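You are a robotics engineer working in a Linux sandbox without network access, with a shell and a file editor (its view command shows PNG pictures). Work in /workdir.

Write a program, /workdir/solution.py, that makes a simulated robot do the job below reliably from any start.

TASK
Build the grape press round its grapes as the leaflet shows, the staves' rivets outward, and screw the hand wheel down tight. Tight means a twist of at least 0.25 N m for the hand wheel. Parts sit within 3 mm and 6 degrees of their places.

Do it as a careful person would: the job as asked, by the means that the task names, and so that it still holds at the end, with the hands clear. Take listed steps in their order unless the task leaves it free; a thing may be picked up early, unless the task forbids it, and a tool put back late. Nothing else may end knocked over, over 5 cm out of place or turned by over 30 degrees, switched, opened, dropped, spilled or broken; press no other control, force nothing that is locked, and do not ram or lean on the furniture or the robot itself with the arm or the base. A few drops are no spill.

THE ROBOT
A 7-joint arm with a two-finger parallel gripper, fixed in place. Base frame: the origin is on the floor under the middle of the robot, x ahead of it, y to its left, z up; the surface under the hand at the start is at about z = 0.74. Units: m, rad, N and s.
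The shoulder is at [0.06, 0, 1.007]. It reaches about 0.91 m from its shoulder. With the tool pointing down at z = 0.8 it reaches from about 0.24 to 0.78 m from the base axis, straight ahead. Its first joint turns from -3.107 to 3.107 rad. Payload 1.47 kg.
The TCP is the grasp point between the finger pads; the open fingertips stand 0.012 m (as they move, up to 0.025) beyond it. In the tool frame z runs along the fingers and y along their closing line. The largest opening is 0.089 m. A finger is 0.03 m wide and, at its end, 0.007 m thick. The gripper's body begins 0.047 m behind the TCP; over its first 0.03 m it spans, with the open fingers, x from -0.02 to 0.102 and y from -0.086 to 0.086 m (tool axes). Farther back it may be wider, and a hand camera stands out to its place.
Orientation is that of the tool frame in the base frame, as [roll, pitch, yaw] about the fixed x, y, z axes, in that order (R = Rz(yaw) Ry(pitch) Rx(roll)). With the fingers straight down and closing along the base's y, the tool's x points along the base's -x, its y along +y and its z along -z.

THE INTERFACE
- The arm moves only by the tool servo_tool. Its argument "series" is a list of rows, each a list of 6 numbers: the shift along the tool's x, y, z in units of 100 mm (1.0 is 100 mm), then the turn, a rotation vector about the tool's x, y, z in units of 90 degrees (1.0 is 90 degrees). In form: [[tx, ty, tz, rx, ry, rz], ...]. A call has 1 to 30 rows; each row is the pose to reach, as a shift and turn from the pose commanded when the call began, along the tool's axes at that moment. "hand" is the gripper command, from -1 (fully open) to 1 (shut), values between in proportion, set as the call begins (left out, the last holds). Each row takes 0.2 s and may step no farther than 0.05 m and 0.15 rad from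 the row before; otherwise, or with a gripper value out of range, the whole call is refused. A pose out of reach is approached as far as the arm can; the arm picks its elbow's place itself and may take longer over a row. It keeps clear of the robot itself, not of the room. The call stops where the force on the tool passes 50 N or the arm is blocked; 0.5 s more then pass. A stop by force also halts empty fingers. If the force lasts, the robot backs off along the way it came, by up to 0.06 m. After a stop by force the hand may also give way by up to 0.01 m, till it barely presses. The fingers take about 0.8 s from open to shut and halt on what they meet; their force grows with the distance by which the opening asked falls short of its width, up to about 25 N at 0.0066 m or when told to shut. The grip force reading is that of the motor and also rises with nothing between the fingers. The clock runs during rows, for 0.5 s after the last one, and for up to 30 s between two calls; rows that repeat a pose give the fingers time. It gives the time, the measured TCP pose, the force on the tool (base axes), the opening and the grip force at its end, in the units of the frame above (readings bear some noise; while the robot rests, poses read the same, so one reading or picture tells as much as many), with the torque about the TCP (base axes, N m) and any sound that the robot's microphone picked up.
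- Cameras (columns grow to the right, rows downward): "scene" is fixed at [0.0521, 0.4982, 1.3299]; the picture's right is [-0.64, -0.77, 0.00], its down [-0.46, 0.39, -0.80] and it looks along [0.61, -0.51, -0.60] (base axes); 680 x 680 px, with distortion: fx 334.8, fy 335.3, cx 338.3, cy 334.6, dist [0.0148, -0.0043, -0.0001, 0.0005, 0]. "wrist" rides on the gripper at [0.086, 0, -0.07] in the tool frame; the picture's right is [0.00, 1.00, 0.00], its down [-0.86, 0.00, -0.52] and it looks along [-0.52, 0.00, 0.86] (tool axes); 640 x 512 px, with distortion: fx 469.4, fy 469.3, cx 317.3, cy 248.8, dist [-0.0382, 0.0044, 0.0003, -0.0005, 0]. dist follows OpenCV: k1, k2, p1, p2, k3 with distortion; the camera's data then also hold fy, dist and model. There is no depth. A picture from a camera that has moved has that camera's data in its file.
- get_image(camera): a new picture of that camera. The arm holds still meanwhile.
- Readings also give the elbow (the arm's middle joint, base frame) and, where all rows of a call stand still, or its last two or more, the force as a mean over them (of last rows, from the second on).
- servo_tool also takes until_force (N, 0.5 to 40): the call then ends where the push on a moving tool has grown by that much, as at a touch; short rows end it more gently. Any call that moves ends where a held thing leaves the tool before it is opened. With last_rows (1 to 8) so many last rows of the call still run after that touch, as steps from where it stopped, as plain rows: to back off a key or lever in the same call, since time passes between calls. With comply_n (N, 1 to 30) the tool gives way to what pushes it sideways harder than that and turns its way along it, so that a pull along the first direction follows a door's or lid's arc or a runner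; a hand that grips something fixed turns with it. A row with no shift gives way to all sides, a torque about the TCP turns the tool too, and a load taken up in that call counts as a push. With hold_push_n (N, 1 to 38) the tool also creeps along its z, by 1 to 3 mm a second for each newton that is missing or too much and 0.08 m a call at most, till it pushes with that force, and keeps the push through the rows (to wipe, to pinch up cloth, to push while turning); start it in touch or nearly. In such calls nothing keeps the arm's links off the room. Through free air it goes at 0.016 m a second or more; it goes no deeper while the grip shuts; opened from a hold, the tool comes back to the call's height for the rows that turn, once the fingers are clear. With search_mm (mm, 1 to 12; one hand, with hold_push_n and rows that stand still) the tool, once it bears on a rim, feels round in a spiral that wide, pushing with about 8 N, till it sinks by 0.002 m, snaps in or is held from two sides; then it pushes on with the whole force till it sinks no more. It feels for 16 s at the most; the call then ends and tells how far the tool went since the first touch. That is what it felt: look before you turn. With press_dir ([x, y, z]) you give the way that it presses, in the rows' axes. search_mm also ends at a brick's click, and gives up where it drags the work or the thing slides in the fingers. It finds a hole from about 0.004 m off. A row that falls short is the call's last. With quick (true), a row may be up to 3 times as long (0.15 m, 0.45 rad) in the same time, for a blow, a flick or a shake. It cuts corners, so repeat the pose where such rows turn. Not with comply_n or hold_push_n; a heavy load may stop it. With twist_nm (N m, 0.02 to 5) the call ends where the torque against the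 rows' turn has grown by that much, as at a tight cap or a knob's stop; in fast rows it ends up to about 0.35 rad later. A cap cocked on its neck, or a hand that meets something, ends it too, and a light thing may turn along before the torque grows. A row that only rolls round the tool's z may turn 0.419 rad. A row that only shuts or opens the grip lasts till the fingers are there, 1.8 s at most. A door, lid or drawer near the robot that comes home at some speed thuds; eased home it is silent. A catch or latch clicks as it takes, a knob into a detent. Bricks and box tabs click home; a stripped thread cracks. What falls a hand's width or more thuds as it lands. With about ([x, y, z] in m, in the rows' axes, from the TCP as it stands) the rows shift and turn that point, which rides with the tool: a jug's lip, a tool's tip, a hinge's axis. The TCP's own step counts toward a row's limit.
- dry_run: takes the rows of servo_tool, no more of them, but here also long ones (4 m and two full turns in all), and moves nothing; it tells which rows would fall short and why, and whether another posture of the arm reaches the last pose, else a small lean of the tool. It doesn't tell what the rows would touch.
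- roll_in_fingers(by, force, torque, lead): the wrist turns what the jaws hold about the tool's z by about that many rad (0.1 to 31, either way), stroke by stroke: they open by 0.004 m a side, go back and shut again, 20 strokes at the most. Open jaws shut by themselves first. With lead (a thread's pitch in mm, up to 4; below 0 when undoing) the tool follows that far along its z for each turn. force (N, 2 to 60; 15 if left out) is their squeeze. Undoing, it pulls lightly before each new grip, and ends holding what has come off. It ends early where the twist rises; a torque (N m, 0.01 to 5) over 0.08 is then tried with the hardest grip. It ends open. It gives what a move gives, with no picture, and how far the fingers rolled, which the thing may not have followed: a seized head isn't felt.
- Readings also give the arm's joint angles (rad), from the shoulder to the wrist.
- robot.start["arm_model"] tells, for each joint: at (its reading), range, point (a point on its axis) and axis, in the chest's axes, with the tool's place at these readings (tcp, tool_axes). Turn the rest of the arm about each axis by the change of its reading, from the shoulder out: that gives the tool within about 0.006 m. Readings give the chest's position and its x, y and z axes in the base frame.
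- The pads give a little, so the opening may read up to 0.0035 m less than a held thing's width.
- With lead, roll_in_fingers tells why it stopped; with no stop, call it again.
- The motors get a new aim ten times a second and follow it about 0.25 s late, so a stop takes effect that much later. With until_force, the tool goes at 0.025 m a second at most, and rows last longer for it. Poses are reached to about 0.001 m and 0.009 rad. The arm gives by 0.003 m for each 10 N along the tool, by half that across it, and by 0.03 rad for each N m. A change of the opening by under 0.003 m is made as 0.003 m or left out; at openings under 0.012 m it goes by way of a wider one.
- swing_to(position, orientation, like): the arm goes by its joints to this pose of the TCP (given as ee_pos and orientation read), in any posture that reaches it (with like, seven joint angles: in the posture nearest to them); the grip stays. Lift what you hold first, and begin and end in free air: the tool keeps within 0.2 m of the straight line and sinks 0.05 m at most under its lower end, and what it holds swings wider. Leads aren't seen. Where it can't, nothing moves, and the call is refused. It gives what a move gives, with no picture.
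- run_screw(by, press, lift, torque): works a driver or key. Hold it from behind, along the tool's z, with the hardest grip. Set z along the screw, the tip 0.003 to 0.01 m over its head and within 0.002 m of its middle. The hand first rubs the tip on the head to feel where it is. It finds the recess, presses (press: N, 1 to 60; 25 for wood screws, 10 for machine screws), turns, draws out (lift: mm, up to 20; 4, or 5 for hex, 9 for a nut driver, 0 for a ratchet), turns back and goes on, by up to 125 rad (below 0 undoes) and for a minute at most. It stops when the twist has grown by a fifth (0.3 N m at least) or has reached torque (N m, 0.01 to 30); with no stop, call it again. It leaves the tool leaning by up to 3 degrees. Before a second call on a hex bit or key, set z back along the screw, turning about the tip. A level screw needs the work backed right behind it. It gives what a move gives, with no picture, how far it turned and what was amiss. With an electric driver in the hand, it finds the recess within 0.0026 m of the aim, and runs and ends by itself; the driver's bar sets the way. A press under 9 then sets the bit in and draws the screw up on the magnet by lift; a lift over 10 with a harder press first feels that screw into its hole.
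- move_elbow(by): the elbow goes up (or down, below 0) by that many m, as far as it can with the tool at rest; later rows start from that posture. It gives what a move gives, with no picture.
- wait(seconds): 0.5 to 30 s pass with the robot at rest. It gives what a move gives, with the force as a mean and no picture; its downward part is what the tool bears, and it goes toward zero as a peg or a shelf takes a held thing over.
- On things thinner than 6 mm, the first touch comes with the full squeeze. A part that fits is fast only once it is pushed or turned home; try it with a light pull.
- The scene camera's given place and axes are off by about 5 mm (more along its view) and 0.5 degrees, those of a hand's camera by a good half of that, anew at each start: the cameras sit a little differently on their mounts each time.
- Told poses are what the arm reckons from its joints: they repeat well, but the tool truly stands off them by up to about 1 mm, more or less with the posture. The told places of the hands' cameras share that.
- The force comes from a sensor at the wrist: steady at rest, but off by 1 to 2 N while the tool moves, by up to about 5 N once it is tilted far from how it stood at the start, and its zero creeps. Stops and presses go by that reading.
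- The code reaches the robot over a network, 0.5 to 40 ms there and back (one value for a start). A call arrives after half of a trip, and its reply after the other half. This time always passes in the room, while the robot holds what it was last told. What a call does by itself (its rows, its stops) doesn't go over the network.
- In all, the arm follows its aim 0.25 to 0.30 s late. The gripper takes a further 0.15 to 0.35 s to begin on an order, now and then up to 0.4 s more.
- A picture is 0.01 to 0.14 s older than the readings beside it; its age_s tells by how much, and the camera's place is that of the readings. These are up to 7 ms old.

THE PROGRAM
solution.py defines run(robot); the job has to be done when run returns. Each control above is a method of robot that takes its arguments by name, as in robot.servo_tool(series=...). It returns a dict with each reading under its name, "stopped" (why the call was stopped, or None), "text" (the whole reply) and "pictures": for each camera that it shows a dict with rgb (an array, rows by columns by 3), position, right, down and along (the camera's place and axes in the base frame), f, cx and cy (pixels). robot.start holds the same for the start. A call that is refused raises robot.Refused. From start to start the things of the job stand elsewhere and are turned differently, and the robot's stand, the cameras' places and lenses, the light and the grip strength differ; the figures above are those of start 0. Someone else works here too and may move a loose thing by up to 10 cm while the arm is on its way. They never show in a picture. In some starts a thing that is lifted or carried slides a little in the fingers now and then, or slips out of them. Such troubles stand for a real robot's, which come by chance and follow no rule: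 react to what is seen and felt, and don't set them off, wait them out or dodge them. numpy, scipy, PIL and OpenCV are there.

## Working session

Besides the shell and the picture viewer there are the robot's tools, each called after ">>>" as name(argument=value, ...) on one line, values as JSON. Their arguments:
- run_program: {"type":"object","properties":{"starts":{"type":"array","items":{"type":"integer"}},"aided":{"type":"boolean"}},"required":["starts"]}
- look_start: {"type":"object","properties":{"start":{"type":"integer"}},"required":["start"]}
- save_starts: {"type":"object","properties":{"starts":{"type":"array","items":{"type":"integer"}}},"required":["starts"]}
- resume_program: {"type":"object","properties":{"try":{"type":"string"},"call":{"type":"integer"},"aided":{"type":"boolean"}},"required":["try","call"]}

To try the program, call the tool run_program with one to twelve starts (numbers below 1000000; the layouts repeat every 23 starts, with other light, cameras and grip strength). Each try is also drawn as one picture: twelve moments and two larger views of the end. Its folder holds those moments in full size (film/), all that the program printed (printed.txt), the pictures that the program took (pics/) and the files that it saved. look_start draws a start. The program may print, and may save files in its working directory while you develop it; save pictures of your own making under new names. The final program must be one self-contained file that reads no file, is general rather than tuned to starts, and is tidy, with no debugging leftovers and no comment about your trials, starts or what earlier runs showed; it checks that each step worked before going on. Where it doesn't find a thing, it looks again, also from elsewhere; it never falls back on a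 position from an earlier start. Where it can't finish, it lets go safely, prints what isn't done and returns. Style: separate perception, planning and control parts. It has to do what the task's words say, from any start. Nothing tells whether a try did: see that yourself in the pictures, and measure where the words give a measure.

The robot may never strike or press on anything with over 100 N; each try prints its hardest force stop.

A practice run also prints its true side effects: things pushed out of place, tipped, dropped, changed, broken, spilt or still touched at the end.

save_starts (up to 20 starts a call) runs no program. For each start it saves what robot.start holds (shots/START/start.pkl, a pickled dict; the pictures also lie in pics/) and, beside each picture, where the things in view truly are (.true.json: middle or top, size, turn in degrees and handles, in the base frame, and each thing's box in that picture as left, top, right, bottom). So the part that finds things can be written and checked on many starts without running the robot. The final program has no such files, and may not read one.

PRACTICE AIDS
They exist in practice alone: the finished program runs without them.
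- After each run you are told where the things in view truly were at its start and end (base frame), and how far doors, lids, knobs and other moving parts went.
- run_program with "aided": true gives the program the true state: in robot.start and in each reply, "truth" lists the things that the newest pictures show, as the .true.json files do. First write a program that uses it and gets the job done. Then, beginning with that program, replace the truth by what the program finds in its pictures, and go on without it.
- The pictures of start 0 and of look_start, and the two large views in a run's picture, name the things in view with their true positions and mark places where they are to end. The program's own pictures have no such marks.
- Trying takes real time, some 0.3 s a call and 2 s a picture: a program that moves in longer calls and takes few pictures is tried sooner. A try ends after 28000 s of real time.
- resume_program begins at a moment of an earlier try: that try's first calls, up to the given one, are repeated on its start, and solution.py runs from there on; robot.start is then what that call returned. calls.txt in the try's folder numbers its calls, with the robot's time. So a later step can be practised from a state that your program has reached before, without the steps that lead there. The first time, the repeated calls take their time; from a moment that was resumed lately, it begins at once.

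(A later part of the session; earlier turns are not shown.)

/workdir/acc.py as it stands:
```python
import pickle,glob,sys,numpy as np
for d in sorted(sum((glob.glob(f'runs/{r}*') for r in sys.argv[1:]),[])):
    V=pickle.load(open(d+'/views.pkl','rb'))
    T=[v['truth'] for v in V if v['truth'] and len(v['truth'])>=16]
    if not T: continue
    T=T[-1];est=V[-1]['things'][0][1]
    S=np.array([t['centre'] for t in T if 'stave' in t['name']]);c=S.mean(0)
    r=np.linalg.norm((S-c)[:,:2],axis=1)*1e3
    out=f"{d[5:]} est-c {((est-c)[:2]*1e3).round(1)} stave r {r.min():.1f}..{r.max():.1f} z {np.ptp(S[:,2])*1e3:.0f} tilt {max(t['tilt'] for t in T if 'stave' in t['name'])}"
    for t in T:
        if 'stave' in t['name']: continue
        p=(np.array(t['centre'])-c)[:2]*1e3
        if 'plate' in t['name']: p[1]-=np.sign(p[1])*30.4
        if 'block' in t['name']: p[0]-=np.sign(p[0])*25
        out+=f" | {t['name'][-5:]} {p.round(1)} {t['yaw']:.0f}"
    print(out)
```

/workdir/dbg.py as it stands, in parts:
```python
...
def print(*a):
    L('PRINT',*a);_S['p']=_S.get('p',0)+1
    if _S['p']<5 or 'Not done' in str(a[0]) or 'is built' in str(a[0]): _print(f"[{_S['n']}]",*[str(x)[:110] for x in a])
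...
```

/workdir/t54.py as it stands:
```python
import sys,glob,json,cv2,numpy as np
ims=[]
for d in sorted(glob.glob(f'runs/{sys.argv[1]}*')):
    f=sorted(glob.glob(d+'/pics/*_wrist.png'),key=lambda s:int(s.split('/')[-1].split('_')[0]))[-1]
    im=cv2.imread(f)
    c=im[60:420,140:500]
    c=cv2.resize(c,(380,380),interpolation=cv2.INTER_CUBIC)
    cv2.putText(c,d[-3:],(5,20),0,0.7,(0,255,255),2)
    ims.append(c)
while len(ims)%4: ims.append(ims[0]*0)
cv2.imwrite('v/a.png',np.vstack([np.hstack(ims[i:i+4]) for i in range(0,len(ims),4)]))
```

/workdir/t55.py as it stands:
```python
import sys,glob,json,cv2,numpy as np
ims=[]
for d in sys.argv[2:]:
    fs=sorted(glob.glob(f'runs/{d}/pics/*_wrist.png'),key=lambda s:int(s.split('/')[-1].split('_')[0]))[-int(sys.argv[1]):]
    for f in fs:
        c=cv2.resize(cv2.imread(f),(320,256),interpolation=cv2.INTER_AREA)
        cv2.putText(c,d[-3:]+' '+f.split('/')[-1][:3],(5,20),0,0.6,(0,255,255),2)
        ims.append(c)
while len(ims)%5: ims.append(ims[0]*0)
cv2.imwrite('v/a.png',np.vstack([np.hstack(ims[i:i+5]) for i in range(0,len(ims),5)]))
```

View /workdir/v/b.png

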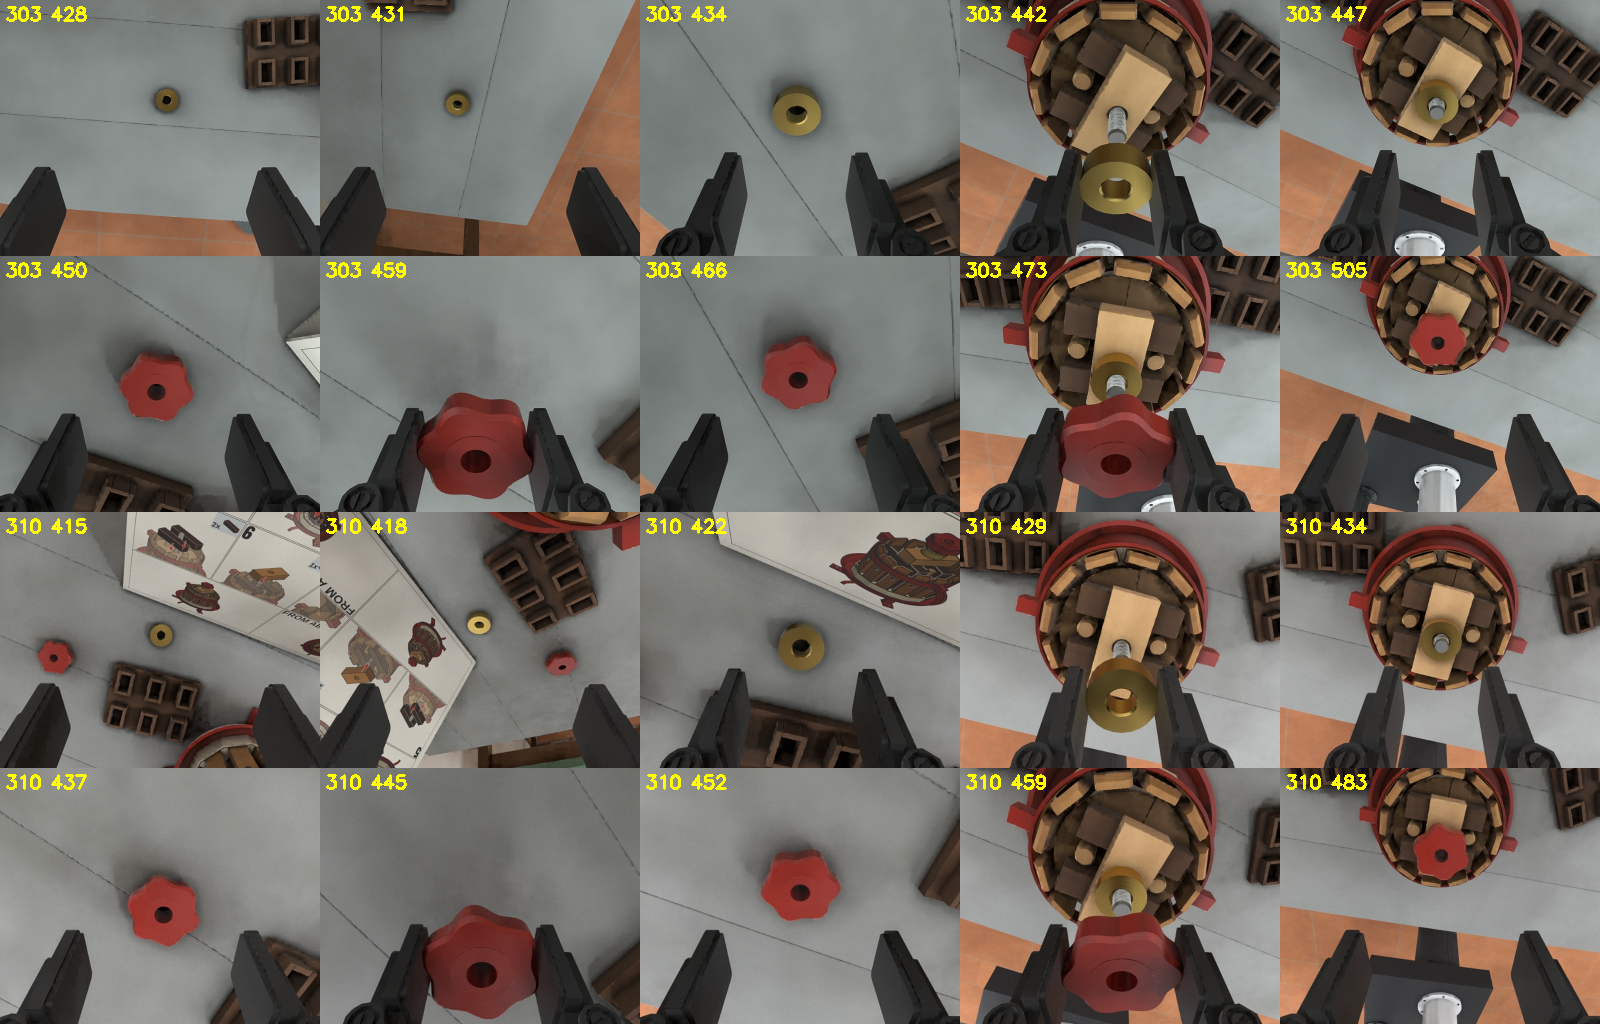

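View /workdir/v/a.png

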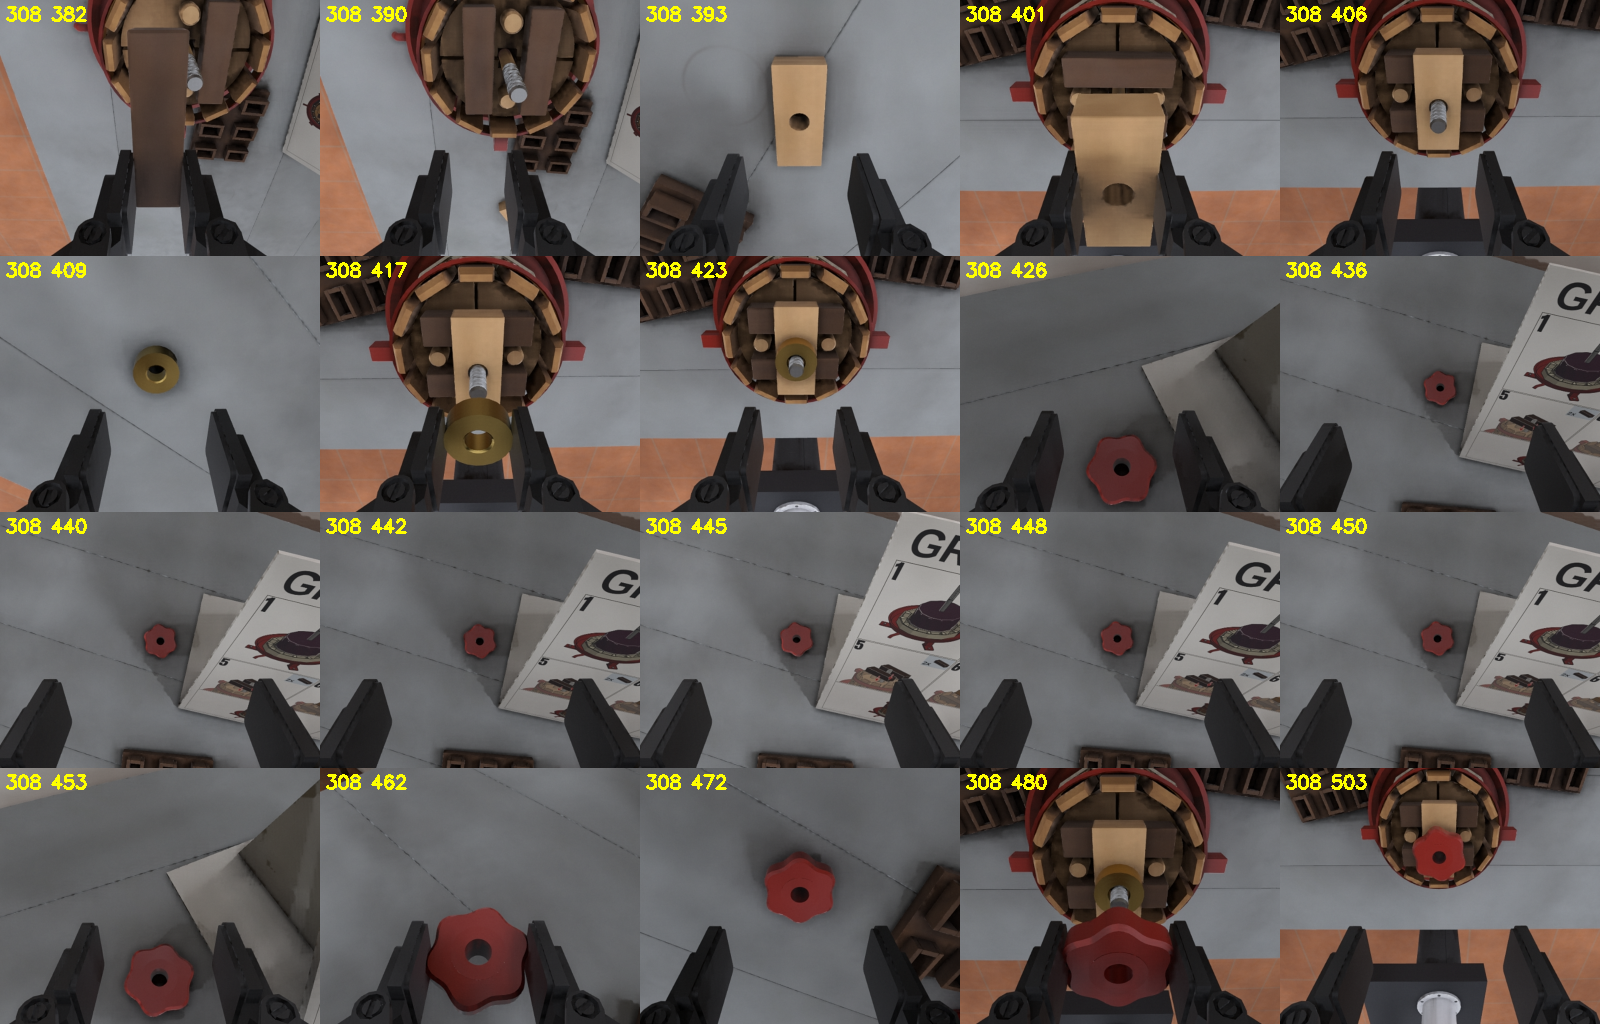

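```bash
cd /workdir && python3 t55.py 15 042_start304; cp v/a.png v/b.png; python3 - <<'EOF'
import glob,cv2,numpy as np
ims=[]
for d in sorted(glob.glob('/workdir/runs/042*')):
    f=sorted(glob.glob(d+'/film/*.png'))[-1]
    im=cv2.imread(f);print(im.shape,end='')
    break
EOF
ls runs/042_start300/pics | grep -c scene.png; grep -n "rivet" solution.py
```

```text
(400, 640, 3)1
261:    """The rivet is on the +x side, under the shoulder."""
1034:def rivets_seen(views, staves, others):
1035:    """Over 0 where the staves' rivets show as grey spots, under 0 where they ought to but don't."""
1042:                rivet, *wood = view.sample(view.tones[1], points)
1043:                total += facing * (min(wood) - rivet - 0.04)
1153:            rivets = [rivets_seen(views, [Thing(kind, way)], known) for way in (pose, other)]
1154:            pose = other if rivets[1] > rivets[0] + 0.02 else pose
2106:        """Finds out which way the rivets face, looking from the rack's ends if need be."""
2113:            rivets = [rivets_seen(views, [Thing(STAVE, way * slot) for slot in RACK_SLOTS], others)
2115:            if (max(rivets) > 0.02 and min(rivets) < 0.01) or not ends:
2116:                return self.room.set_pose(rack, ways[int(np.argmax(rivets))])
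```

View /workdir/v/b.png

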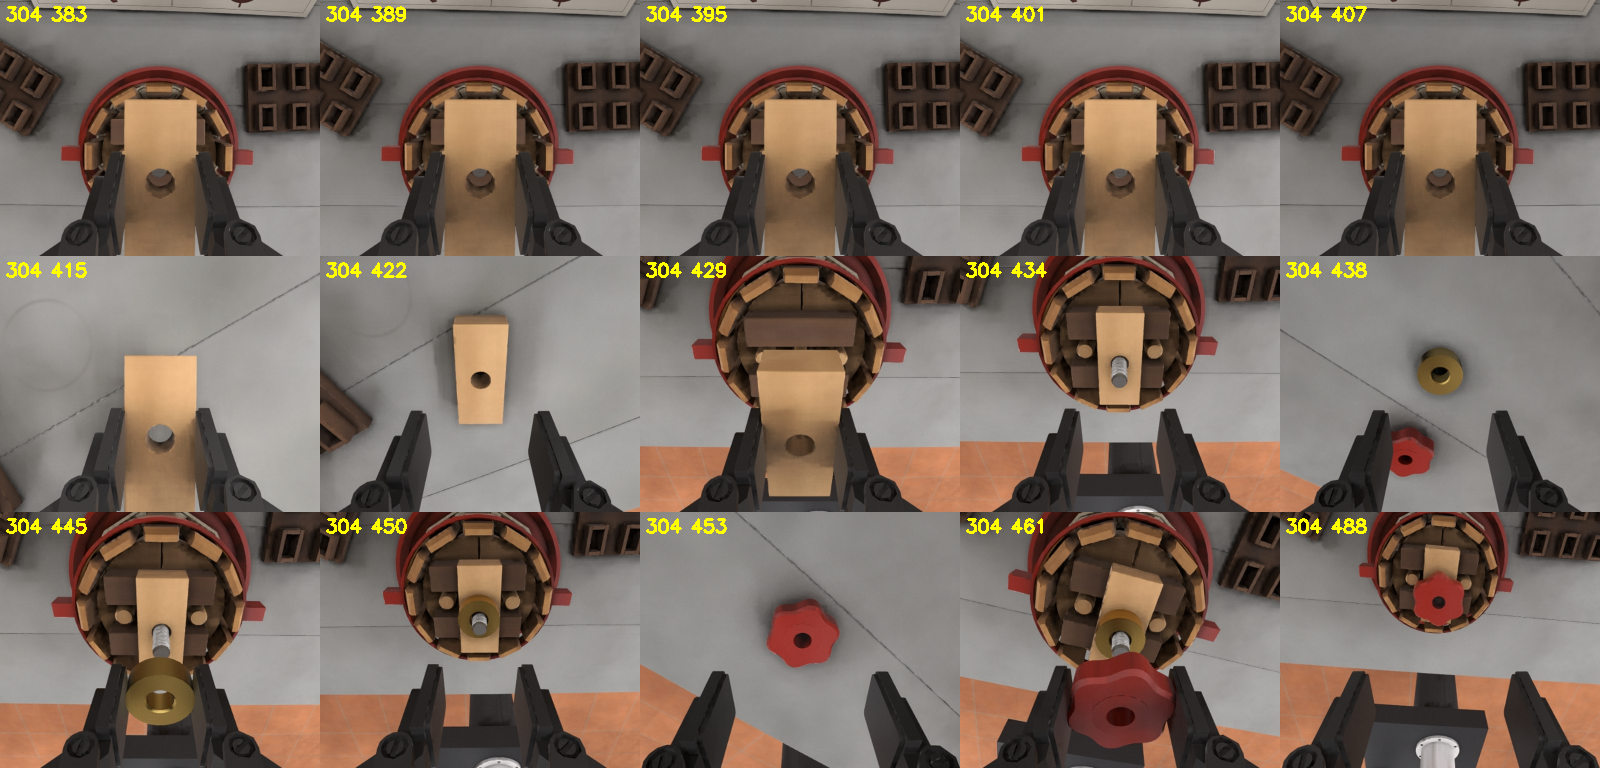

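>>> run_program(starts=[312,313,314,315,316,317,318,319,320,321,322,323], aided=false)

```text
start 312: the program ran to its end; ended at 901 s after 392 calls; force stops 0; side effects: none; picture: runs/043_start312/film.png
truly, at the start (base frame, m): oak stave middle [0.603, 0.339, 0.807], turned 72.0 degrees; oak stave middle [0.588, 0.291, 0.807], turned 72.0 degrees; oak stave middle [0.573, 0.244, 0.807], turned 72.0 degrees; oak stave middle [0.659, 0.321, 0.807], turned 72.0 degrees; oak stave middle [0.643, 0.274, 0.807], turned 72.0 degrees; oak stave middle [0.628, 0.226, 0.807], turned 72.0 degrees; oak stave middle [0.621, -0.094, 0.807], turned -94.0 degrees; oak stave middle [0.617, -0.144, 0.807], turned -94.0 degrees; oak stave middle [0.614, -0.194, 0.807], turned -94.0 degrees; oak stave middle [0.679, -0.098, 0.807], turned -94.0 degrees; oak stave middle [0.675, -0.148, 0.807], turned -94.0 degrees; oak stave middle [0.672, -0.198, 0.807], turned -94.0 degrees; press hoop middle [0.419, 0.312, 0.748], turned -170.0 degrees; half plate middle [0.41, -0.007, 0.758], turned 148.0 degrees; dark block middle [0.67, -0.336, 0.752], turned 43.0 degrees; half plate middle [0.464, -0.201, 0.758], turned 85.0 degrees
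truly, at the end (base frame, m): oak stave middle [0.49, 0.085, 0.831], turned 150.0 degrees; oak stave middle [0.516, 0.111, 0.831], turned 120.0 degrees; oak stave middle [0.55, 0.12, 0.831], turned 90.0 degrees; oak stave middle [0.481, 0.05, 0.831], turned 179.0 degrees; oak stave middle [0.61, 0.084, 0.831], turned 30.0 degrees; oak stave middle [0.585, 0.111, 0.831], turned 60.0 degrees; oak stave middle [0.55, -0.019, 0.831], turned -90.0 degrees; oak stave middle [0.515, -0.01, 0.831], turned -120.0 degrees; oak stave middle [0.585, -0.01, 0.831], turned -60.0 degrees; oak stave middle [0.61, 0.016, 0.831], turned -30.0 degrees; oak stave middle [0.49, 0.015, 0.831], turned -150.0 degrees; oak stave middle [0.619, 0.051, 0.831], turned 0.0 degrees; press hoop middle [0.549, 0.05, 0.864], turned 90.0 degrees; half plate middle [0.55, 0.02, 0.864], turned -90.0 degrees; dark block middle [0.575, 0.051, 0.874], turned 90.0 degrees; half plate middle [0.551, 0.081, 0.864], turned 90.0 degrees
The press is built and tight.

start 313: the program ran to its end; ended at 970 s after 426 calls; force stops 0; side effects: none; picture: runs/043_start313/film.png
truly, at the start (base frame, m): oak stave middle [0.543, 0.348, 0.807], turned 106.0 degrees; oak stave middle [0.556, 0.299, 0.807], turned 106.0 degrees; oak stave middle [0.57, 0.251, 0.807], turned 106.0 degrees; oak stave middle [0.599, 0.363, 0.807], turned 106.0 degrees; oak stave middle [0.612, 0.315, 0.807], turned 106.0 degrees; oak stave middle [0.626, 0.267, 0.807], turned 106.0 degrees; oak stave middle [0.559, -0.142, 0.807], turned -56.0 degrees; oak stave middle [0.587, -0.184, 0.807], turned -56.0 degrees; oak stave middle [0.615, -0.226, 0.807], turned -56.0 degrees; oak stave middle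 [0.607, -0.11, 0.807], turned -56.0 degrees; oak stave middle [0.635, -0.152, 0.807], turned -56.0 degrees; oak stave middle [0.663, -0.193, 0.807], turned -56.0 degrees; press hoop middle [0.371, 0.288, 0.748], turned 58.0 degrees; half plate middle [0.396, 0.005, 0.758], turned 119.0 degrees; dark block middle [0.462, -0.386, 0.752], turned -5.0 degrees; half plate middle [0.384, -0.167, 0.758], turned 80.0 degrees
truly, at the end (base frame, m): oak stave middle [0.585, 0.11, 0.831], turned 60.0 degrees; oak stave middle [0.515, 0.11, 0.831], turned 120.0 degrees; oak stave middle [0.55, 0.119, 0.831], turned 90.0 degrees; oak stave middle [0.48, 0.051, 0.831], turned 180.0 degrees; oak stave middle [0.61, 0.085, 0.831], turned 30.0 degrees; oak stave middle [0.49, 0.085, 0.831], turned 150.0 degrees; oak stave middle [0.55, -0.019, 0.831], turned -90.0 degrees; oak stave middle [0.585, -0.01, 0.831], turned -60.0 degrees; oak stave middle [0.49, 0.015, 0.831], turned -150.0 degrees; oak stave middle [0.515, -0.01, 0.831], turned -120.0 degrees; oak stave middle [0.61, 0.016, 0.831], turned -30.0 degrees; oak stave middle [0.619, 0.051, 0.831], turned 0.0 degrees; press hoop middle [0.55, 0.05, 0.864], turned 90.0 degrees; half plate middle [0.549, 0.082, 0.864], turned 91.0 degrees; dark block middle [0.574, 0.051, 0.874], turned 89.0 degrees; half plate middle [0.548, 0.019, 0.864], turned -90.0 degrees
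The press is built and tight.

start 314: the program ran to its end; ended at 922 s after 404 calls; force stops 0; side effects: none; picture: runs/043_start314/film.png
truly, at the start (base frame, m): oak stave middle [0.543, 0.244, 0.807], turned 112.0 degrees; oak stave middle [0.561, 0.198, 0.807], turned 112.0 degrees; oak stave middle [0.58, 0.151, 0.807], turned 112.0 degrees; oak stave middle [0.597, 0.266, 0.807], turned 112.0 degrees; oak stave middle [0.615, 0.219, 0.807], turned 112.0 degrees; oak stave middle [0.634, 0.173, 0.807], turned 112.0 degrees; oak stave middle [0.444, -0.189, 0.807], turned -90.0 degrees; oak stave middle [0.444, -0.239, 0.807], turned -90.0 degrees; oak stave middle [0.444, -0.289, 0.807], turned -90.0 degrees; oak stave middle [0.502, -0.189, 0.807], turned -90.0 degrees; oak stave middle [0.502, -0.239, 0.807], turned -90.0 degrees; oak stave middle [0.502, -0.289, 0.807], turned -90.0 degrees; press hoop middle [0.345, 0.288, 0.748], turned 144.0 degrees; half plate middle [0.318, -0.041, 0.758], turned -27.0 degrees; dark block middle [0.485, -0.346, 0.752], turned 0.0 degrees; half plate middle [0.321, -0.228, 0.758], turned -87.0 degrees
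truly, at the end (base frame, m): oak stave middle [0.465, 0.06, 0.831], turned 119.0 degrees; oak stave middle [0.5, 0.07, 0.831], turned 90.0 degrees; oak stave middle [0.535, 0.061, 0.831], turned 60.0 degrees; oak stave middle [0.56, 0.035, 0.831], turned 29.0 degrees; oak stave middle [0.44, 0.035, 0.831], turned 150.0 degrees; oak stave middle [0.43, 0.001, 0.831], turned -180.0 degrees; oak stave middle [0.5, -0.069, 0.831], turned -90.0 degrees; oak stave middle [0.465, -0.06, 0.831], turned -121.0 degrees; oak stave middle [0.535, -0.06, 0.831], turned -60.0 degrees; oak stave middle [0.44, -0.035, 0.831], turned -150.0 degrees; oak stave middle [0.56, -0.034, 0.831], turned -30.0 degrees; oak stave middle [0.57, 0.001, 0.831], turned 0.0 degrees; press hoop middle [0.5, 0.0, 0.864], turned 90.0 degrees; half plate middle [0.5, -0.031, 0.864], turned -90.0 degrees; dark block middle [0.525, 0.001, 0.874], turned 90.0 degrees; half plate middle [0.501, 0.031, 0.864], turned 87.0 degrees
washer: the fingers closed to 0 mm
The press is built and tight.

start 315: the program ran to its end; ended at 944 s after 413 calls; force stops 0; side effects: none; picture: runs/043_start315/film.png
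truly, at the start (base frame, m): oak stave middle [0.618, 0.187, 0.807], turned 105.0 degrees; oak stave middle [0.631, 0.139, 0.807], turned 105.0 degrees; oak stave middle [0.644, 0.091, 0.807], turned 105.0 degrees; oak stave middle [0.674, 0.203, 0.807], turned 105.0 degrees; oak stave middle [0.687, 0.154, 0.807], turned 105.0 degrees; oak stave middle [0.7, 0.106, 0.807], turned 105.0 degrees; oak stave middle [0.605, -0.202, 0.807], turned -83.0 degrees; oak stave middle [0.611, -0.251, 0.807], turned -83.0 degrees; oak stave middle [0.618, -0.301, 0.807], turned -83.0 degrees; oak stave middle [0.663, -0.195, 0.807], turned -83.0 degrees; oak stave middle [0.669, -0.244, 0.807], turned -83.0 degrees; oak stave middle [0.675, -0.294, 0.807], turned -83.0 degrees; press hoop middle [0.443, 0.149, 0.748], turned 96.0 degrees; half plate middle [0.438, -0.147, 0.758], turned 133.0 degrees; dark block middle [0.758, -0.224, 0.752], turned -100.0 degrees; half plate middle [0.465, -0.339, 0.758], turned 68.0 degrees
truly, at the end (base frame, m): oak stave middle [0.566, 0.011, 0.831], turned 120.0 degrees; oak stave middle [0.6, 0.02, 0.831], turned 90.0 degrees; oak stave middle [0.635, 0.011, 0.831], turned 60.0 degrees; oak stave middle [0.54, -0.015, 0.831], turned 150.0 degrees; oak stave middle [0.66, -0.015, 0.831], turned 30.0 degrees; oak stave middle [0.669, -0.049, 0.831], turned 0.0 degrees; oak stave middle [0.6, -0.119, 0.831], turned -90.0 degrees; oak stave middle [0.565, -0.11, 0.831], turned -120.0 degrees; oak stave middle [0.635, -0.109, 0.831], turned -60.0 degrees; oak stave middle [0.54, -0.085, 0.831], turned -150.0 degrees; oak stave middle [0.66, -0.084, 0.831], turned -30.0 degrees; oak stave middle [0.531, -0.05, 0.831], turned -180.0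 degrees; press hoop middle [0.6, -0.05, 0.864], turned 90.0 degrees; half plate middle [0.6, -0.019, 0.864], turned 90.0 degrees; dark block middle [0.625, -0.051, 0.874], turned -91.0 degrees; half plate middle [0.6, -0.08, 0.864], turned -90.0 degrees
hoop: the fingers closed to 0 mm
The press is built and tight.

start 316: the program ran to its end; ended at 979 s after 438 calls; force stops 0; side effects: none; picture: runs/043_start316/film.png
truly, at the start (base frame, m): oak stave middle [0.574, 0.206, 0.807], turned 118.0 degrees; oak stave middle [0.598, 0.162, 0.807], turned 118.0 degrees; oak stave middle [0.622, 0.118, 0.807], turned 118.0 degrees; oak stave middle [0.625, 0.233, 0.807], turned 118.0 degrees; oak stave middle [0.649, 0.189, 0.807], turned 118.0 degrees; oak stave middle [0.673, 0.145, 0.807], turned 118.0 degrees; oak stave middle [0.612, -0.17, 0.807], turned -102.0 degrees; oak stave middle [0.602, -0.219, 0.807], turned -102.0 degrees; oak stave middle [0.592, -0.268, 0.807], turned -102.0 degrees; oak stave middle [0.669, -0.181, 0.807], turned -102.0 degrees; oak stave middle [0.659, -0.23, 0.807], turned -102.0 degrees; oak stave middle [0.649, -0.279, 0.807], turned -102.0 degrees; press hoop middle [0.71, 0.443, 0.748], turned 110.0 degrees; half plate middle [0.456, 0.143, 0.758], turned -20.0 degrees; dark block middle [0.763, -0.251, 0.752], turned 35.0 degrees; half plate middle [0.459, -0.282, 0.758], turned -70.0 degrees
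truly, at the end (base frame, m): oak stave middle [0.6, 0.07, 0.831], turned 90.0 degrees; oak stave middle [0.565, 0.06, 0.831], turned 120.0 degrees; oak stave middle [0.635, 0.06, 0.831], turned 60.0 degrees; oak stave middle [0.539, 0.036, 0.831], turned 150.0 degrees; oak stave middle [0.66, 0.035, 0.831], turned 30.0 degrees; oak stave middle [0.53, 0.0, 0.831], turned 180.0 degrees; oak stave middle [0.6, -0.07, 0.831], turned -90.0 degrees; oak stave middle [0.565, -0.061, 0.831], turned -120.0 degrees; oak stave middle [0.635, -0.059, 0.831], turned -60.0 degrees; oak stave middle [0.539, -0.035, 0.831], turned -150.0 degrees; oak stave middle [0.66, -0.034, 0.831], turned -29.0 degrees; oak stave middle [0.669, 0.0, 0.831], turned 0.0 degrees; press hoop middle [0.599, -0.001, 0.864], turned 91.0 degrees; half plate middle [0.6, -0.03, 0.864], turned -90.0 degrees; dark block middle [0.576, 0.001, 0.874], turned 92.0 degrees; half plate middle [0.6, 0.031, 0.864], turned 89.0 degrees
washer: the part left the fingers
The press is built and tight.

start 317: the program ran to its end; ended at 1003 s after 441 calls; force stops 0; side effects: none; picture: runs/043_start317/film.png
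truly, at the start (base frame, m): oak stave middle [0.526, 0.228, 0.807], turned 109.0 degrees; oak stave middle [0.543, 0.181, 0.807], turned 109.0 degrees; oak stave middle [0.559, 0.134, 0.807], turned 109.0 degrees; oak stave middle [0.581, 0.247, 0.807], turned 109.0 degrees; oak stave middle [0.598, 0.2, 0.807], turned 109.0 degrees; oak stave middle [0.614, 0.153, 0.807], turned 109.0 degrees; oak stave middle [0.505, -0.224, 0.807], turned -89.0 degrees; oak stave middle [0.506, -0.274, 0.807], turned -89.0 degrees; oak stave middle [0.507, -0.324, 0.807], turned -89.0 degrees; oak stave middle [0.563, -0.224, 0.807], turned -89.0 degrees; oak stave middle [0.564, -0.274, 0.807], turned -89.0 degrees; oak stave middle [0.565, -0.324, 0.807], turned -89.0 degrees; press hoop middle [0.363, 0.175, 0.748], turned -99.0 degrees; half plate middle [0.313, -0.178, 0.758], turned -13.0 degrees; dark block middle [0.432, -0.435, 0.752], turned -22.0 degrees; half plate middle [0.36, -0.33, 0.758], turned -104.0 degrees
truly, at the end (base frame, m): oak stave middle [0.535, 0.01, 0.831], turned 60.0 degrees; oak stave middle [0.5, 0.02, 0.831], turned 90.0 degrees; oak stave middle [0.465, 0.01, 0.831], turned 120.0 degrees; oak stave middle [0.569, -0.05, 0.831], turned 0.0 degrees; oak stave middle [0.56, -0.016, 0.831], turned 30.0 degrees; oak stave middle [0.44, -0.015, 0.831], turned 151.0 degrees; oak stave middle [0.5, -0.119, 0.831], turned -90.0 degrees; oak stave middle [0.465, -0.11, 0.831], turned -120.0 degrees; oak stave middle [0.44, -0.085, 0.831], turned -150.0 degrees; oak stave middle [0.535, -0.11, 0.831], turned -60.0 degrees; oak stave middle [0.56, -0.084, 0.831], turned -29.0 degrees; oak stave middle [0.431, -0.05, 0.831], turned -180.0 degrees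; press hoop middle [0.499, -0.049, 0.864], turned -90.0 degrees; half plate middle [0.501, -0.08, 0.864], turned -90.0 degrees; dark block middle [0.475, -0.05, 0.874], turned -90.0 degrees; half plate middle [0.501, -0.019, 0.864], turned 89.0 degrees
hoop: the fingers closed to 0 mm
The press is built and tight.

start 318: the program ran to its end; ended at 958 s after 414 calls; force stops 0; side effects: none; picture: runs/043_start318/film.png
truly, at the start (base frame, m): oak stave middle [0.632, 0.226, 0.807], turned 76.0 degrees; oak stave middle [0.62, 0.178, 0.807], turned 76.0 degrees; oak stave middle [0.608, 0.13, 0.807], turned 76.0 degrees; oak stave middle [0.688, 0.212, 0.807], turned 76.0 degrees; oak stave middle [0.676, 0.164, 0.807], turned 76.0 degrees; oak stave middle [0.664, 0.115, 0.807], turned 76.0 degrees; oak stave middle [0.612, -0.134, 0.807], turned -105.0 degrees; oak stave middle [0.6, -0.183, 0.807], turned -105.0 degrees; oak stave middle [0.587, -0.231, 0.807], turned -105.0 degrees; oak stave middle [0.668, -0.149, 0.807], turned -105.0 degrees; oak stave middle [0.656, -0.197, 0.807], turned -105.0 degrees; oak stave middle [0.643, -0.246, 0.807], turned -105.0 degrees; press hoop middle [0.426, 0.254, 0.748], turned -82.0 degrees; half plate middle [0.382, -0.139, 0.758], turned 92.0 degrees; dark block middle [0.391, -0.416, 0.752], turned -131.0 degrees; half plate middle [0.465, -0.3, 0.758], turned 110.0 degrees
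truly, at the end (base frame, m): oak stave middle [0.49, 0.035, 0.831], turned 150.0 degrees; oak stave middle [0.515, 0.06, 0.831], turned 120.0 degrees; oak stave middle [0.55, 0.07, 0.831], turned 90.0 degrees; oak stave middle [0.619, 0.0, 0.831], turned 0.0 degrees; oak stave middle [0.61, 0.035, 0.831], turned 30.0 degrees; oak stave middle [0.585, 0.06, 0.831], turned 60.0 degrees; oak stave middle [0.55, -0.069, 0.831], turned -90.0 degrees; oak stave middle [0.515, -0.06, 0.831], turned -120.0 degrees; oak stave middle [0.585, -0.06, 0.831], turned -60.0 degrees; oak stave middle [0.49, -0.035, 0.831], turned -150.0 degrees; oak stave middle [0.61, -0.034, 0.831], turned -29.0 degrees; oak stave middle [0.48, 0.0, 0.831], turned -180.0 degrees; press hoop middle [0.55, 0.001, 0.864], turned -92.0 degrees; half plate middle [0.551, 0.03, 0.864], turned 89.0 degrees; dark block middle [0.575, -0.001, 0.874], turned -90.0 degrees; half plate middle [0.55, -0.03, 0.864], turned -90.0 degrees
The press is built and tight.

start 319: the program ran to its end; ended at 1039 s after 477 calls; force stops 0; side effects: none; picture: runs/043_start319/film.png
truly, at the start (base frame, m): oak stave middle [0.602, 0.301, 0.807], turned 99.0 degrees; oak stave middle [0.61, 0.252, 0.807], turned 99.0 degrees; oak stave middle [0.618, 0.202, 0.807], turned 99.0 degrees; oak stave middle [0.66, 0.31, 0.807], turned 99.0 degrees; oak stave middle [0.668, 0.261, 0.807], turned 99.0 degrees; oak stave middle [0.675, 0.211, 0.807], turned 99.0 degrees; oak stave middle [0.607, -0.071, 0.807], turned -76.0 degrees; oak stave middle [0.619, -0.119, 0.807], turned -76.0 degrees; oak stave middle [0.631, -0.168, 0.807], turned -76.0 degrees; oak stave middle [0.664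, -0.057, 0.807], turned -76.0 degrees; oak stave middle [0.676, -0.105, 0.807], turned -76.0 degrees; oak stave middle [0.688, -0.154, 0.807], turned -76.0 degrees; press hoop middle [0.462, 0.286, 0.748], turned 100.0 degrees; half plate middle [0.458, -0.054, 0.758], turned 155.0 degrees; dark block middle [0.626, -0.332, 0.752], turned 128.0 degrees; half plate middle [0.423, -0.477, 0.758], turned -19.0 degrees
truly, at the end (base frame, m): oak stave middle [0.635, 0.111, 0.831], turned 60.0 degrees; oak stave middle [0.565, 0.11, 0.831], turned 120.0 degrees; oak stave middle [0.6, 0.12, 0.831], turned 90.0 degrees; oak stave middle [0.53, 0.05, 0.831], turned -180.0 degrees; oak stave middle [0.66, 0.085, 0.831], turned 29.0 degrees; oak stave middle [0.54, 0.085, 0.831], turned 150.0 degrees; oak stave middle [0.6, -0.02, 0.831], turned -90.0 degrees; oak stave middle [0.565, -0.01, 0.831], turned -120.0 degrees; oak stave middle [0.635, -0.01, 0.831], turned -60.0 degrees; oak stave middle [0.661, 0.016, 0.831], turned -30.0 degrees; oak stave middle [0.54, 0.015, 0.831], turned -150.0 degrees; oak stave middle [0.669, 0.05, 0.831], turned 0.0 degrees; press hoop middle [0.6, 0.051, 0.864], turned 90.0 degrees; half plate middle [0.6, 0.081, 0.864], turned 91.0 degrees; dark block middle [0.624, 0.051, 0.874], turned -90.0 degrees; half plate middle [0.6, 0.02, 0.864], turned -86.0 degrees
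hoop: it sits askew in the fingers
hoop: the part left the fingers
half plate: the fingers closed to 0 mm
The press is built and tight.

start 320: the program ran to its end; ended at 1156 s after 529 calls; force stops 0; side effects: none; picture: runs/043_start320/film.png
truly, at the start (base frame, m): oak stave middle [0.649, 0.321, 0.807], turned 100.0 degrees; oak stave middle [0.658, 0.272, 0.807], turned 100.0 degrees; oak stave middle [0.667, 0.222, 0.807], turned 100.0 degrees; oak stave middle [0.706, 0.331, 0.807], turned 100.0 degrees; oak stave middle [0.715, 0.282, 0.807], turned 100.0 degrees; oak stave middle [0.724, 0.233, 0.807], turned 100.0 degrees; oak stave middle [0.609, -0.136, 0.807], turned -90.0 degrees; oak stave middle [0.61, -0.186, 0.807], turned -90.0 degrees; oak stave middle [0.61, -0.236, 0.807], turned -90.0 degrees; oak stave middle [0.667, -0.136, 0.807], turned -90.0 degrees; oak stave middle [0.668, -0.186, 0.807], turned -90.0 degrees; oak stave middle [0.668, -0.236, 0.807], turned -90.0 degrees; press hoop middle [0.49, 0.274, 0.748], turned 71.0 degrees; half plate middle [0.455, -0.127, 0.758], turned 154.0 degrees; dark block middle [0.783, -0.307, 0.752], turned 89.0 degrees; half plate middle [0.428, -0.27, 0.758], turned 102.0 degrees
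truly, at the end (base frame, m): oak stave middle [0.635, 0.06, 0.831], turned 60.0 degrees; oak stave middle [0.565, 0.06, 0.831], turned 120.0 degrees; oak stave middle [0.6, 0.069, 0.831], turned 89.0 degrees; oak stave middle [0.531, 0.0, 0.831], turned -180.0 degrees; oak stave middle [0.66, 0.035, 0.831], turned 30.0 degrees; oak stave middle [0.54, 0.035, 0.831], turned 150.0 degrees; oak stave middle [0.6, -0.069, 0.831], turned -91.0 degrees; oak stave middle [0.565, -0.06, 0.831], turned -120.0 degrees; oak stave middle [0.635, -0.06, 0.831], turned -60.0 degrees; oak stave middle [0.54, -0.035, 0.831], turned -150.0 degrees; oak stave middle [0.66, -0.034, 0.831], turned -30.0 degrees; oak stave middle [0.669, 0.0, 0.831], turned 0.0 degrees; press hoop middle [0.599, 0.001, 0.864], turned 88.0 degrees; half plate middle [0.601, 0.03, 0.864], turned 90.0 degrees; dark block middle [0.575, 0.001, 0.874], turned -90.0 degrees; half plate middle [0.6, -0.03, 0.864], turned -90.0 degrees
half plate: the part left the fingers
dark block: the part left the fingers
cross block: the part left the fingers
looking round: there is no clear path
looking round: there is no clear path
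The press is built and tight.

start 321: the program ran to its end; ended at 996 s after 432 calls; force stops 0; side effects: none; picture: runs/043_start321/film.png
truly, at the start (base frame, m): oak stave middle [0.583, 0.24, 0.807], turned 100.0 degrees; oak stave middle [0.591, 0.19, 0.807], turned 100.0 degrees; oak stave middle [0.599, 0.141, 0.807], turned 100.0 degrees; oak stave middle [0.64, 0.249, 0.807], turned 100.0 degrees; oak stave middle [0.648, 0.2, 0.807], turned 100.0 degrees; oak stave middle [0.656, 0.151, 0.807], turned 100.0 degrees; oak stave middle [0.572, -0.145, 0.807], turned -82.0 degrees; oak stave middle [0.579, -0.194, 0.807], turned -82.0 degrees; oak stave middle [0.586, -0.244, 0.807], turned -82.0 degrees; oak stave middle [0.63, -0.137, 0.807], turned -82.0 degrees; oak stave middle [0.637, -0.187, 0.807], turned -82.0 degrees; oak stave middle [0.643, -0.236, 0.807], turned -82.0 degrees; press hoop middle [0.416, 0.251, 0.748], turned -171.0 degrees; half plate middle [0.363, -0.109, 0.758], turned 11.0 degrees; dark block middle [0.569, -0.49, 0.752], turned -39.0 degrees; half plate middle [0.508, -0.322, 0.758], turned -83.0 degrees
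truly, at the end (base frame, m): oak stave middle [0.585, 0.06, 0.831], turned 60.0 degrees; oak stave middle [0.515, 0.061, 0.831], turned 120.0 degrees; oak stave middle [0.55, 0.07, 0.831], turned 90.0 degrees; oak stave middle [0.48, 0.0, 0.831], turned -179.0 degrees; oak stave middle [0.61, 0.034, 0.831], turned 30.0 degrees; oak stave middle [0.49, 0.035, 0.831], turned 150.0 degrees; oak stave middle [0.55, -0.07, 0.831], turned -90.0 degrees; oak stave middle [0.516, -0.06, 0.831], turned -119.0 degrees; oak stave middle [0.585, -0.06, 0.831], turned -60.0 degrees; oak stave middle [0.489, -0.035, 0.831], turned -150.0 degrees; oak stave middle [0.61, -0.034, 0.831], turned -30.0 degrees; oak stave middle [0.619, 0.0, 0.831], turned 0.0 degrees; press hoop middle [0.549, 0.001, 0.864], turned 89.0 degrees; half plate middle [0.55, 0.031, 0.864], turned 90.0 degrees; dark block middle [0.524, 0.001, 0.874], turned 90.0 degrees; half plate middle [0.55, -0.03, 0.864], turned -90.0 degrees
hand wheel: the part left the fingers
The press is built and tight.

start 322: the program ran to its end; ended at 1008 s after 435 calls; force stops 0; side effects: none; picture: runs/043_start322/film.png
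truly, at the start (base frame, m): oak stave middle [0.591, 0.344, 0.807], turned 85.0 degrees; oak stave middle [0.586, 0.294, 0.807], turned 85.0 degrees; oak stave middle [0.581, 0.244, 0.807], turned 85.0 degrees; oak stave middle [0.648, 0.339, 0.807], turned 85.0 degrees; oak stave middle [0.644, 0.289, 0.807], turned 85.0 degrees; oak stave middle [0.639, 0.239, 0.807], turned 85.0 degrees; oak stave middle [0.589, -0.093, 0.807], turned -107.0 degrees; oak stave middle [0.575, -0.141, 0.807], turned -107.0 degrees; oak stave middle [0.561, -0.189, 0.807], turned -107.0 degrees; oak stave middle [0.645, -0.11, 0.807], turned -107.0 degrees; oak stave middle [0.631, -0.158, 0.807], turned -107.0 degrees; oak stave middle [0.616, -0.206, 0.807], turned -107.0 degrees; press hoop middle [0.414, 0.199, 0.748], turned 106.0 degrees; half plate middle [0.374, -0.05, 0.758], turned 41.0 degrees; dark block middle [0.564, -0.414, 0.752], turned 132.0 degrees; half plate middle [0.449, -0.195, 0.758], turned -177.0 degrees
truly, at the end (base frame, m): oak stave middle [0.49, 0.085, 0.831], turned 150.0 degrees; oak stave middle [0.516, 0.11, 0.831], turned 120.0 degrees; oak stave middle [0.55, 0.12, 0.831], turned 90.0 degrees; oak stave middle [0.48, 0.05, 0.831], turned 180.0 degrees; oak stave middle [0.61, 0.085, 0.831], turned 30.0 degrees; oak stave middle [0.585, 0.111, 0.831], turned 60.0 degrees; oak stave middle [0.585, -0.009, 0.831], turned -59.0 degrees; oak stave middle [0.55, -0.019, 0.831], turned -90.0 degrees; oak stave middle [0.516, -0.01, 0.831], turned -120.0 degrees; oak stave middle [0.619, 0.051, 0.831], turned 0.0 degrees; oak stave middle [0.611, 0.016, 0.831], turned -30.0 degrees; oak stave middle [0.49, 0.015, 0.831], turned -150.0 degrees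; press hoop middle [0.55, 0.05, 0.864], turned 90.0 degrees; half plate middle [0.551, 0.08, 0.864], turned 90.0 degrees; dark block middle [0.574, 0.051, 0.874], turned -90.0 degrees; half plate middle [0.55, 0.02, 0.864], turned -90.0 degrees
cross block: the part left the fingers
The press is built and tight.

start 323: the program ran to its end; ended at 1008 s after 442 calls; force stops 0; side effects: none; picture: runs/043_start323/film.png
truly, at the start (base frame, m): oak stave middle [0.616, 0.283, 0.807], turned 87.0 degrees; oak stave middle [0.613, 0.234, 0.807], turned 87.0 degrees; oak stave middle [0.61, 0.184, 0.807], turned 87.0 degrees; oak stave middle [0.674, 0.28, 0.807], turned 87.0 degrees; oak stave middle [0.671, 0.23, 0.807], turned 87.0 degrees; oak stave middle [0.668, 0.18, 0.807], turned 87.0 degrees; oak stave middle [0.642, -0.196, 0.807], turned -76.0 degrees; oak stave middle [0.654, -0.245, 0.807], turned -76.0 degrees; oak stave middle [0.667, -0.293, 0.807], turned -76.0 degrees; oak stave middle [0.698, -0.182, 0.807], turned -76.0 degrees; oak stave middle [0.711, -0.23, 0.807], turned -76.0 degrees; oak stave middle [0.723, -0.279, 0.807], turned -76.0 degrees; press hoop middle [0.459, 0.271, 0.748], turned -80.0 degrees; half plate middle [0.437, -0.11, 0.758], turned -129.0 degrees; dark block middle [0.56, -0.235, 0.752], turned 134.0 degrees; half plate middle [0.422, -0.274, 0.758], turned -60.0 degrees
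truly, at the end (base frame, m): oak stave middle [0.635, 0.06, 0.831], turned 60.0 degrees; oak stave middle [0.565, 0.06, 0.831], turned 120.0 degrees; oak stave middle [0.6, 0.07, 0.831], turned 90.0 degrees; oak stave middle [0.53, 0.0, 0.831], turned -180.0 degrees; oak stave middle [0.66, 0.035, 0.831], turned 30.0 degrees; oak stave middle [0.54, 0.035, 0.831], turned 150.0 degrees; oak stave middle [0.6, -0.069, 0.831], turned -90.0 degrees; oak stave middle [0.566, -0.06, 0.831], turned -120.0 degrees; oak stave middle [0.54, -0.035, 0.831], turned -149.0 degrees; oak stave middle [0.635, -0.06, 0.831], turned -59.0 degrees; oak stave middle [0.66, -0.035, 0.831], turned -30.0 degrees; oak stave middle [0.669, 0.0, 0.831], turned 0.0 degrees; press hoop middle [0.599, 0.001, 0.864], turned -91.0 degrees; half plate middle [0.6, -0.031, 0.864], turned -91.0 degrees; dark block middle [0.624, 0.001, 0.874], turned -90.0 degrees; half plate middle [0.601, 0.03, 0.864], turned 87.0 degrees
dark block: the part left the fingers
The press is built and tight.
```

```bash
cd /workdir; python3 t54.py 043; OMP_NUM_THREADS=1 timeout 500 python3 acc.py 03 040 041 > /tmp/acc.txt; wc -l /tmp/acc.txt; python3 - <<'EOF'
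import re,numpy as np,collections
D=collections.defaultdict(list)
for l in open('/tmp/acc.txt'):
    for m in re.finditer(r'\| +(\w+) \[ *([-\d.]+) +([-\d.]+) *\] (-?\d+)',l):
        k,x,y,a=m.groups();a=(float(a))%180-90;r=np.hypot(float(x),float(y))
        if r<10: D[k].append((r,abs(a),l.split()[0]))
for k,v in D.items():
    r=np.array([x[0] for x in v]);a=np.array([x[1] for x in v])
    print(k,len(v),'r',np.percentile(r,[50,90,99,100]).round(1),'yaw',collections.Counter(a.astype(int).tolist()), [x for x in v if x[0]>2.4 or x[1]>=3])
EOF
```

```text
0 /tmp/acc.txtTraceback (most recent call last):
  File "/workdir/acc.py", line 3, in <module>
    V=pickle.load(open(d+'/views.pkl','rb'))
                  ~~~~^^^^^^^^^^^^^^^^^^^^^
FileNotFoundError: [Errno 2] No such file or directory: 'runs/030_start105/views.pkl'
```

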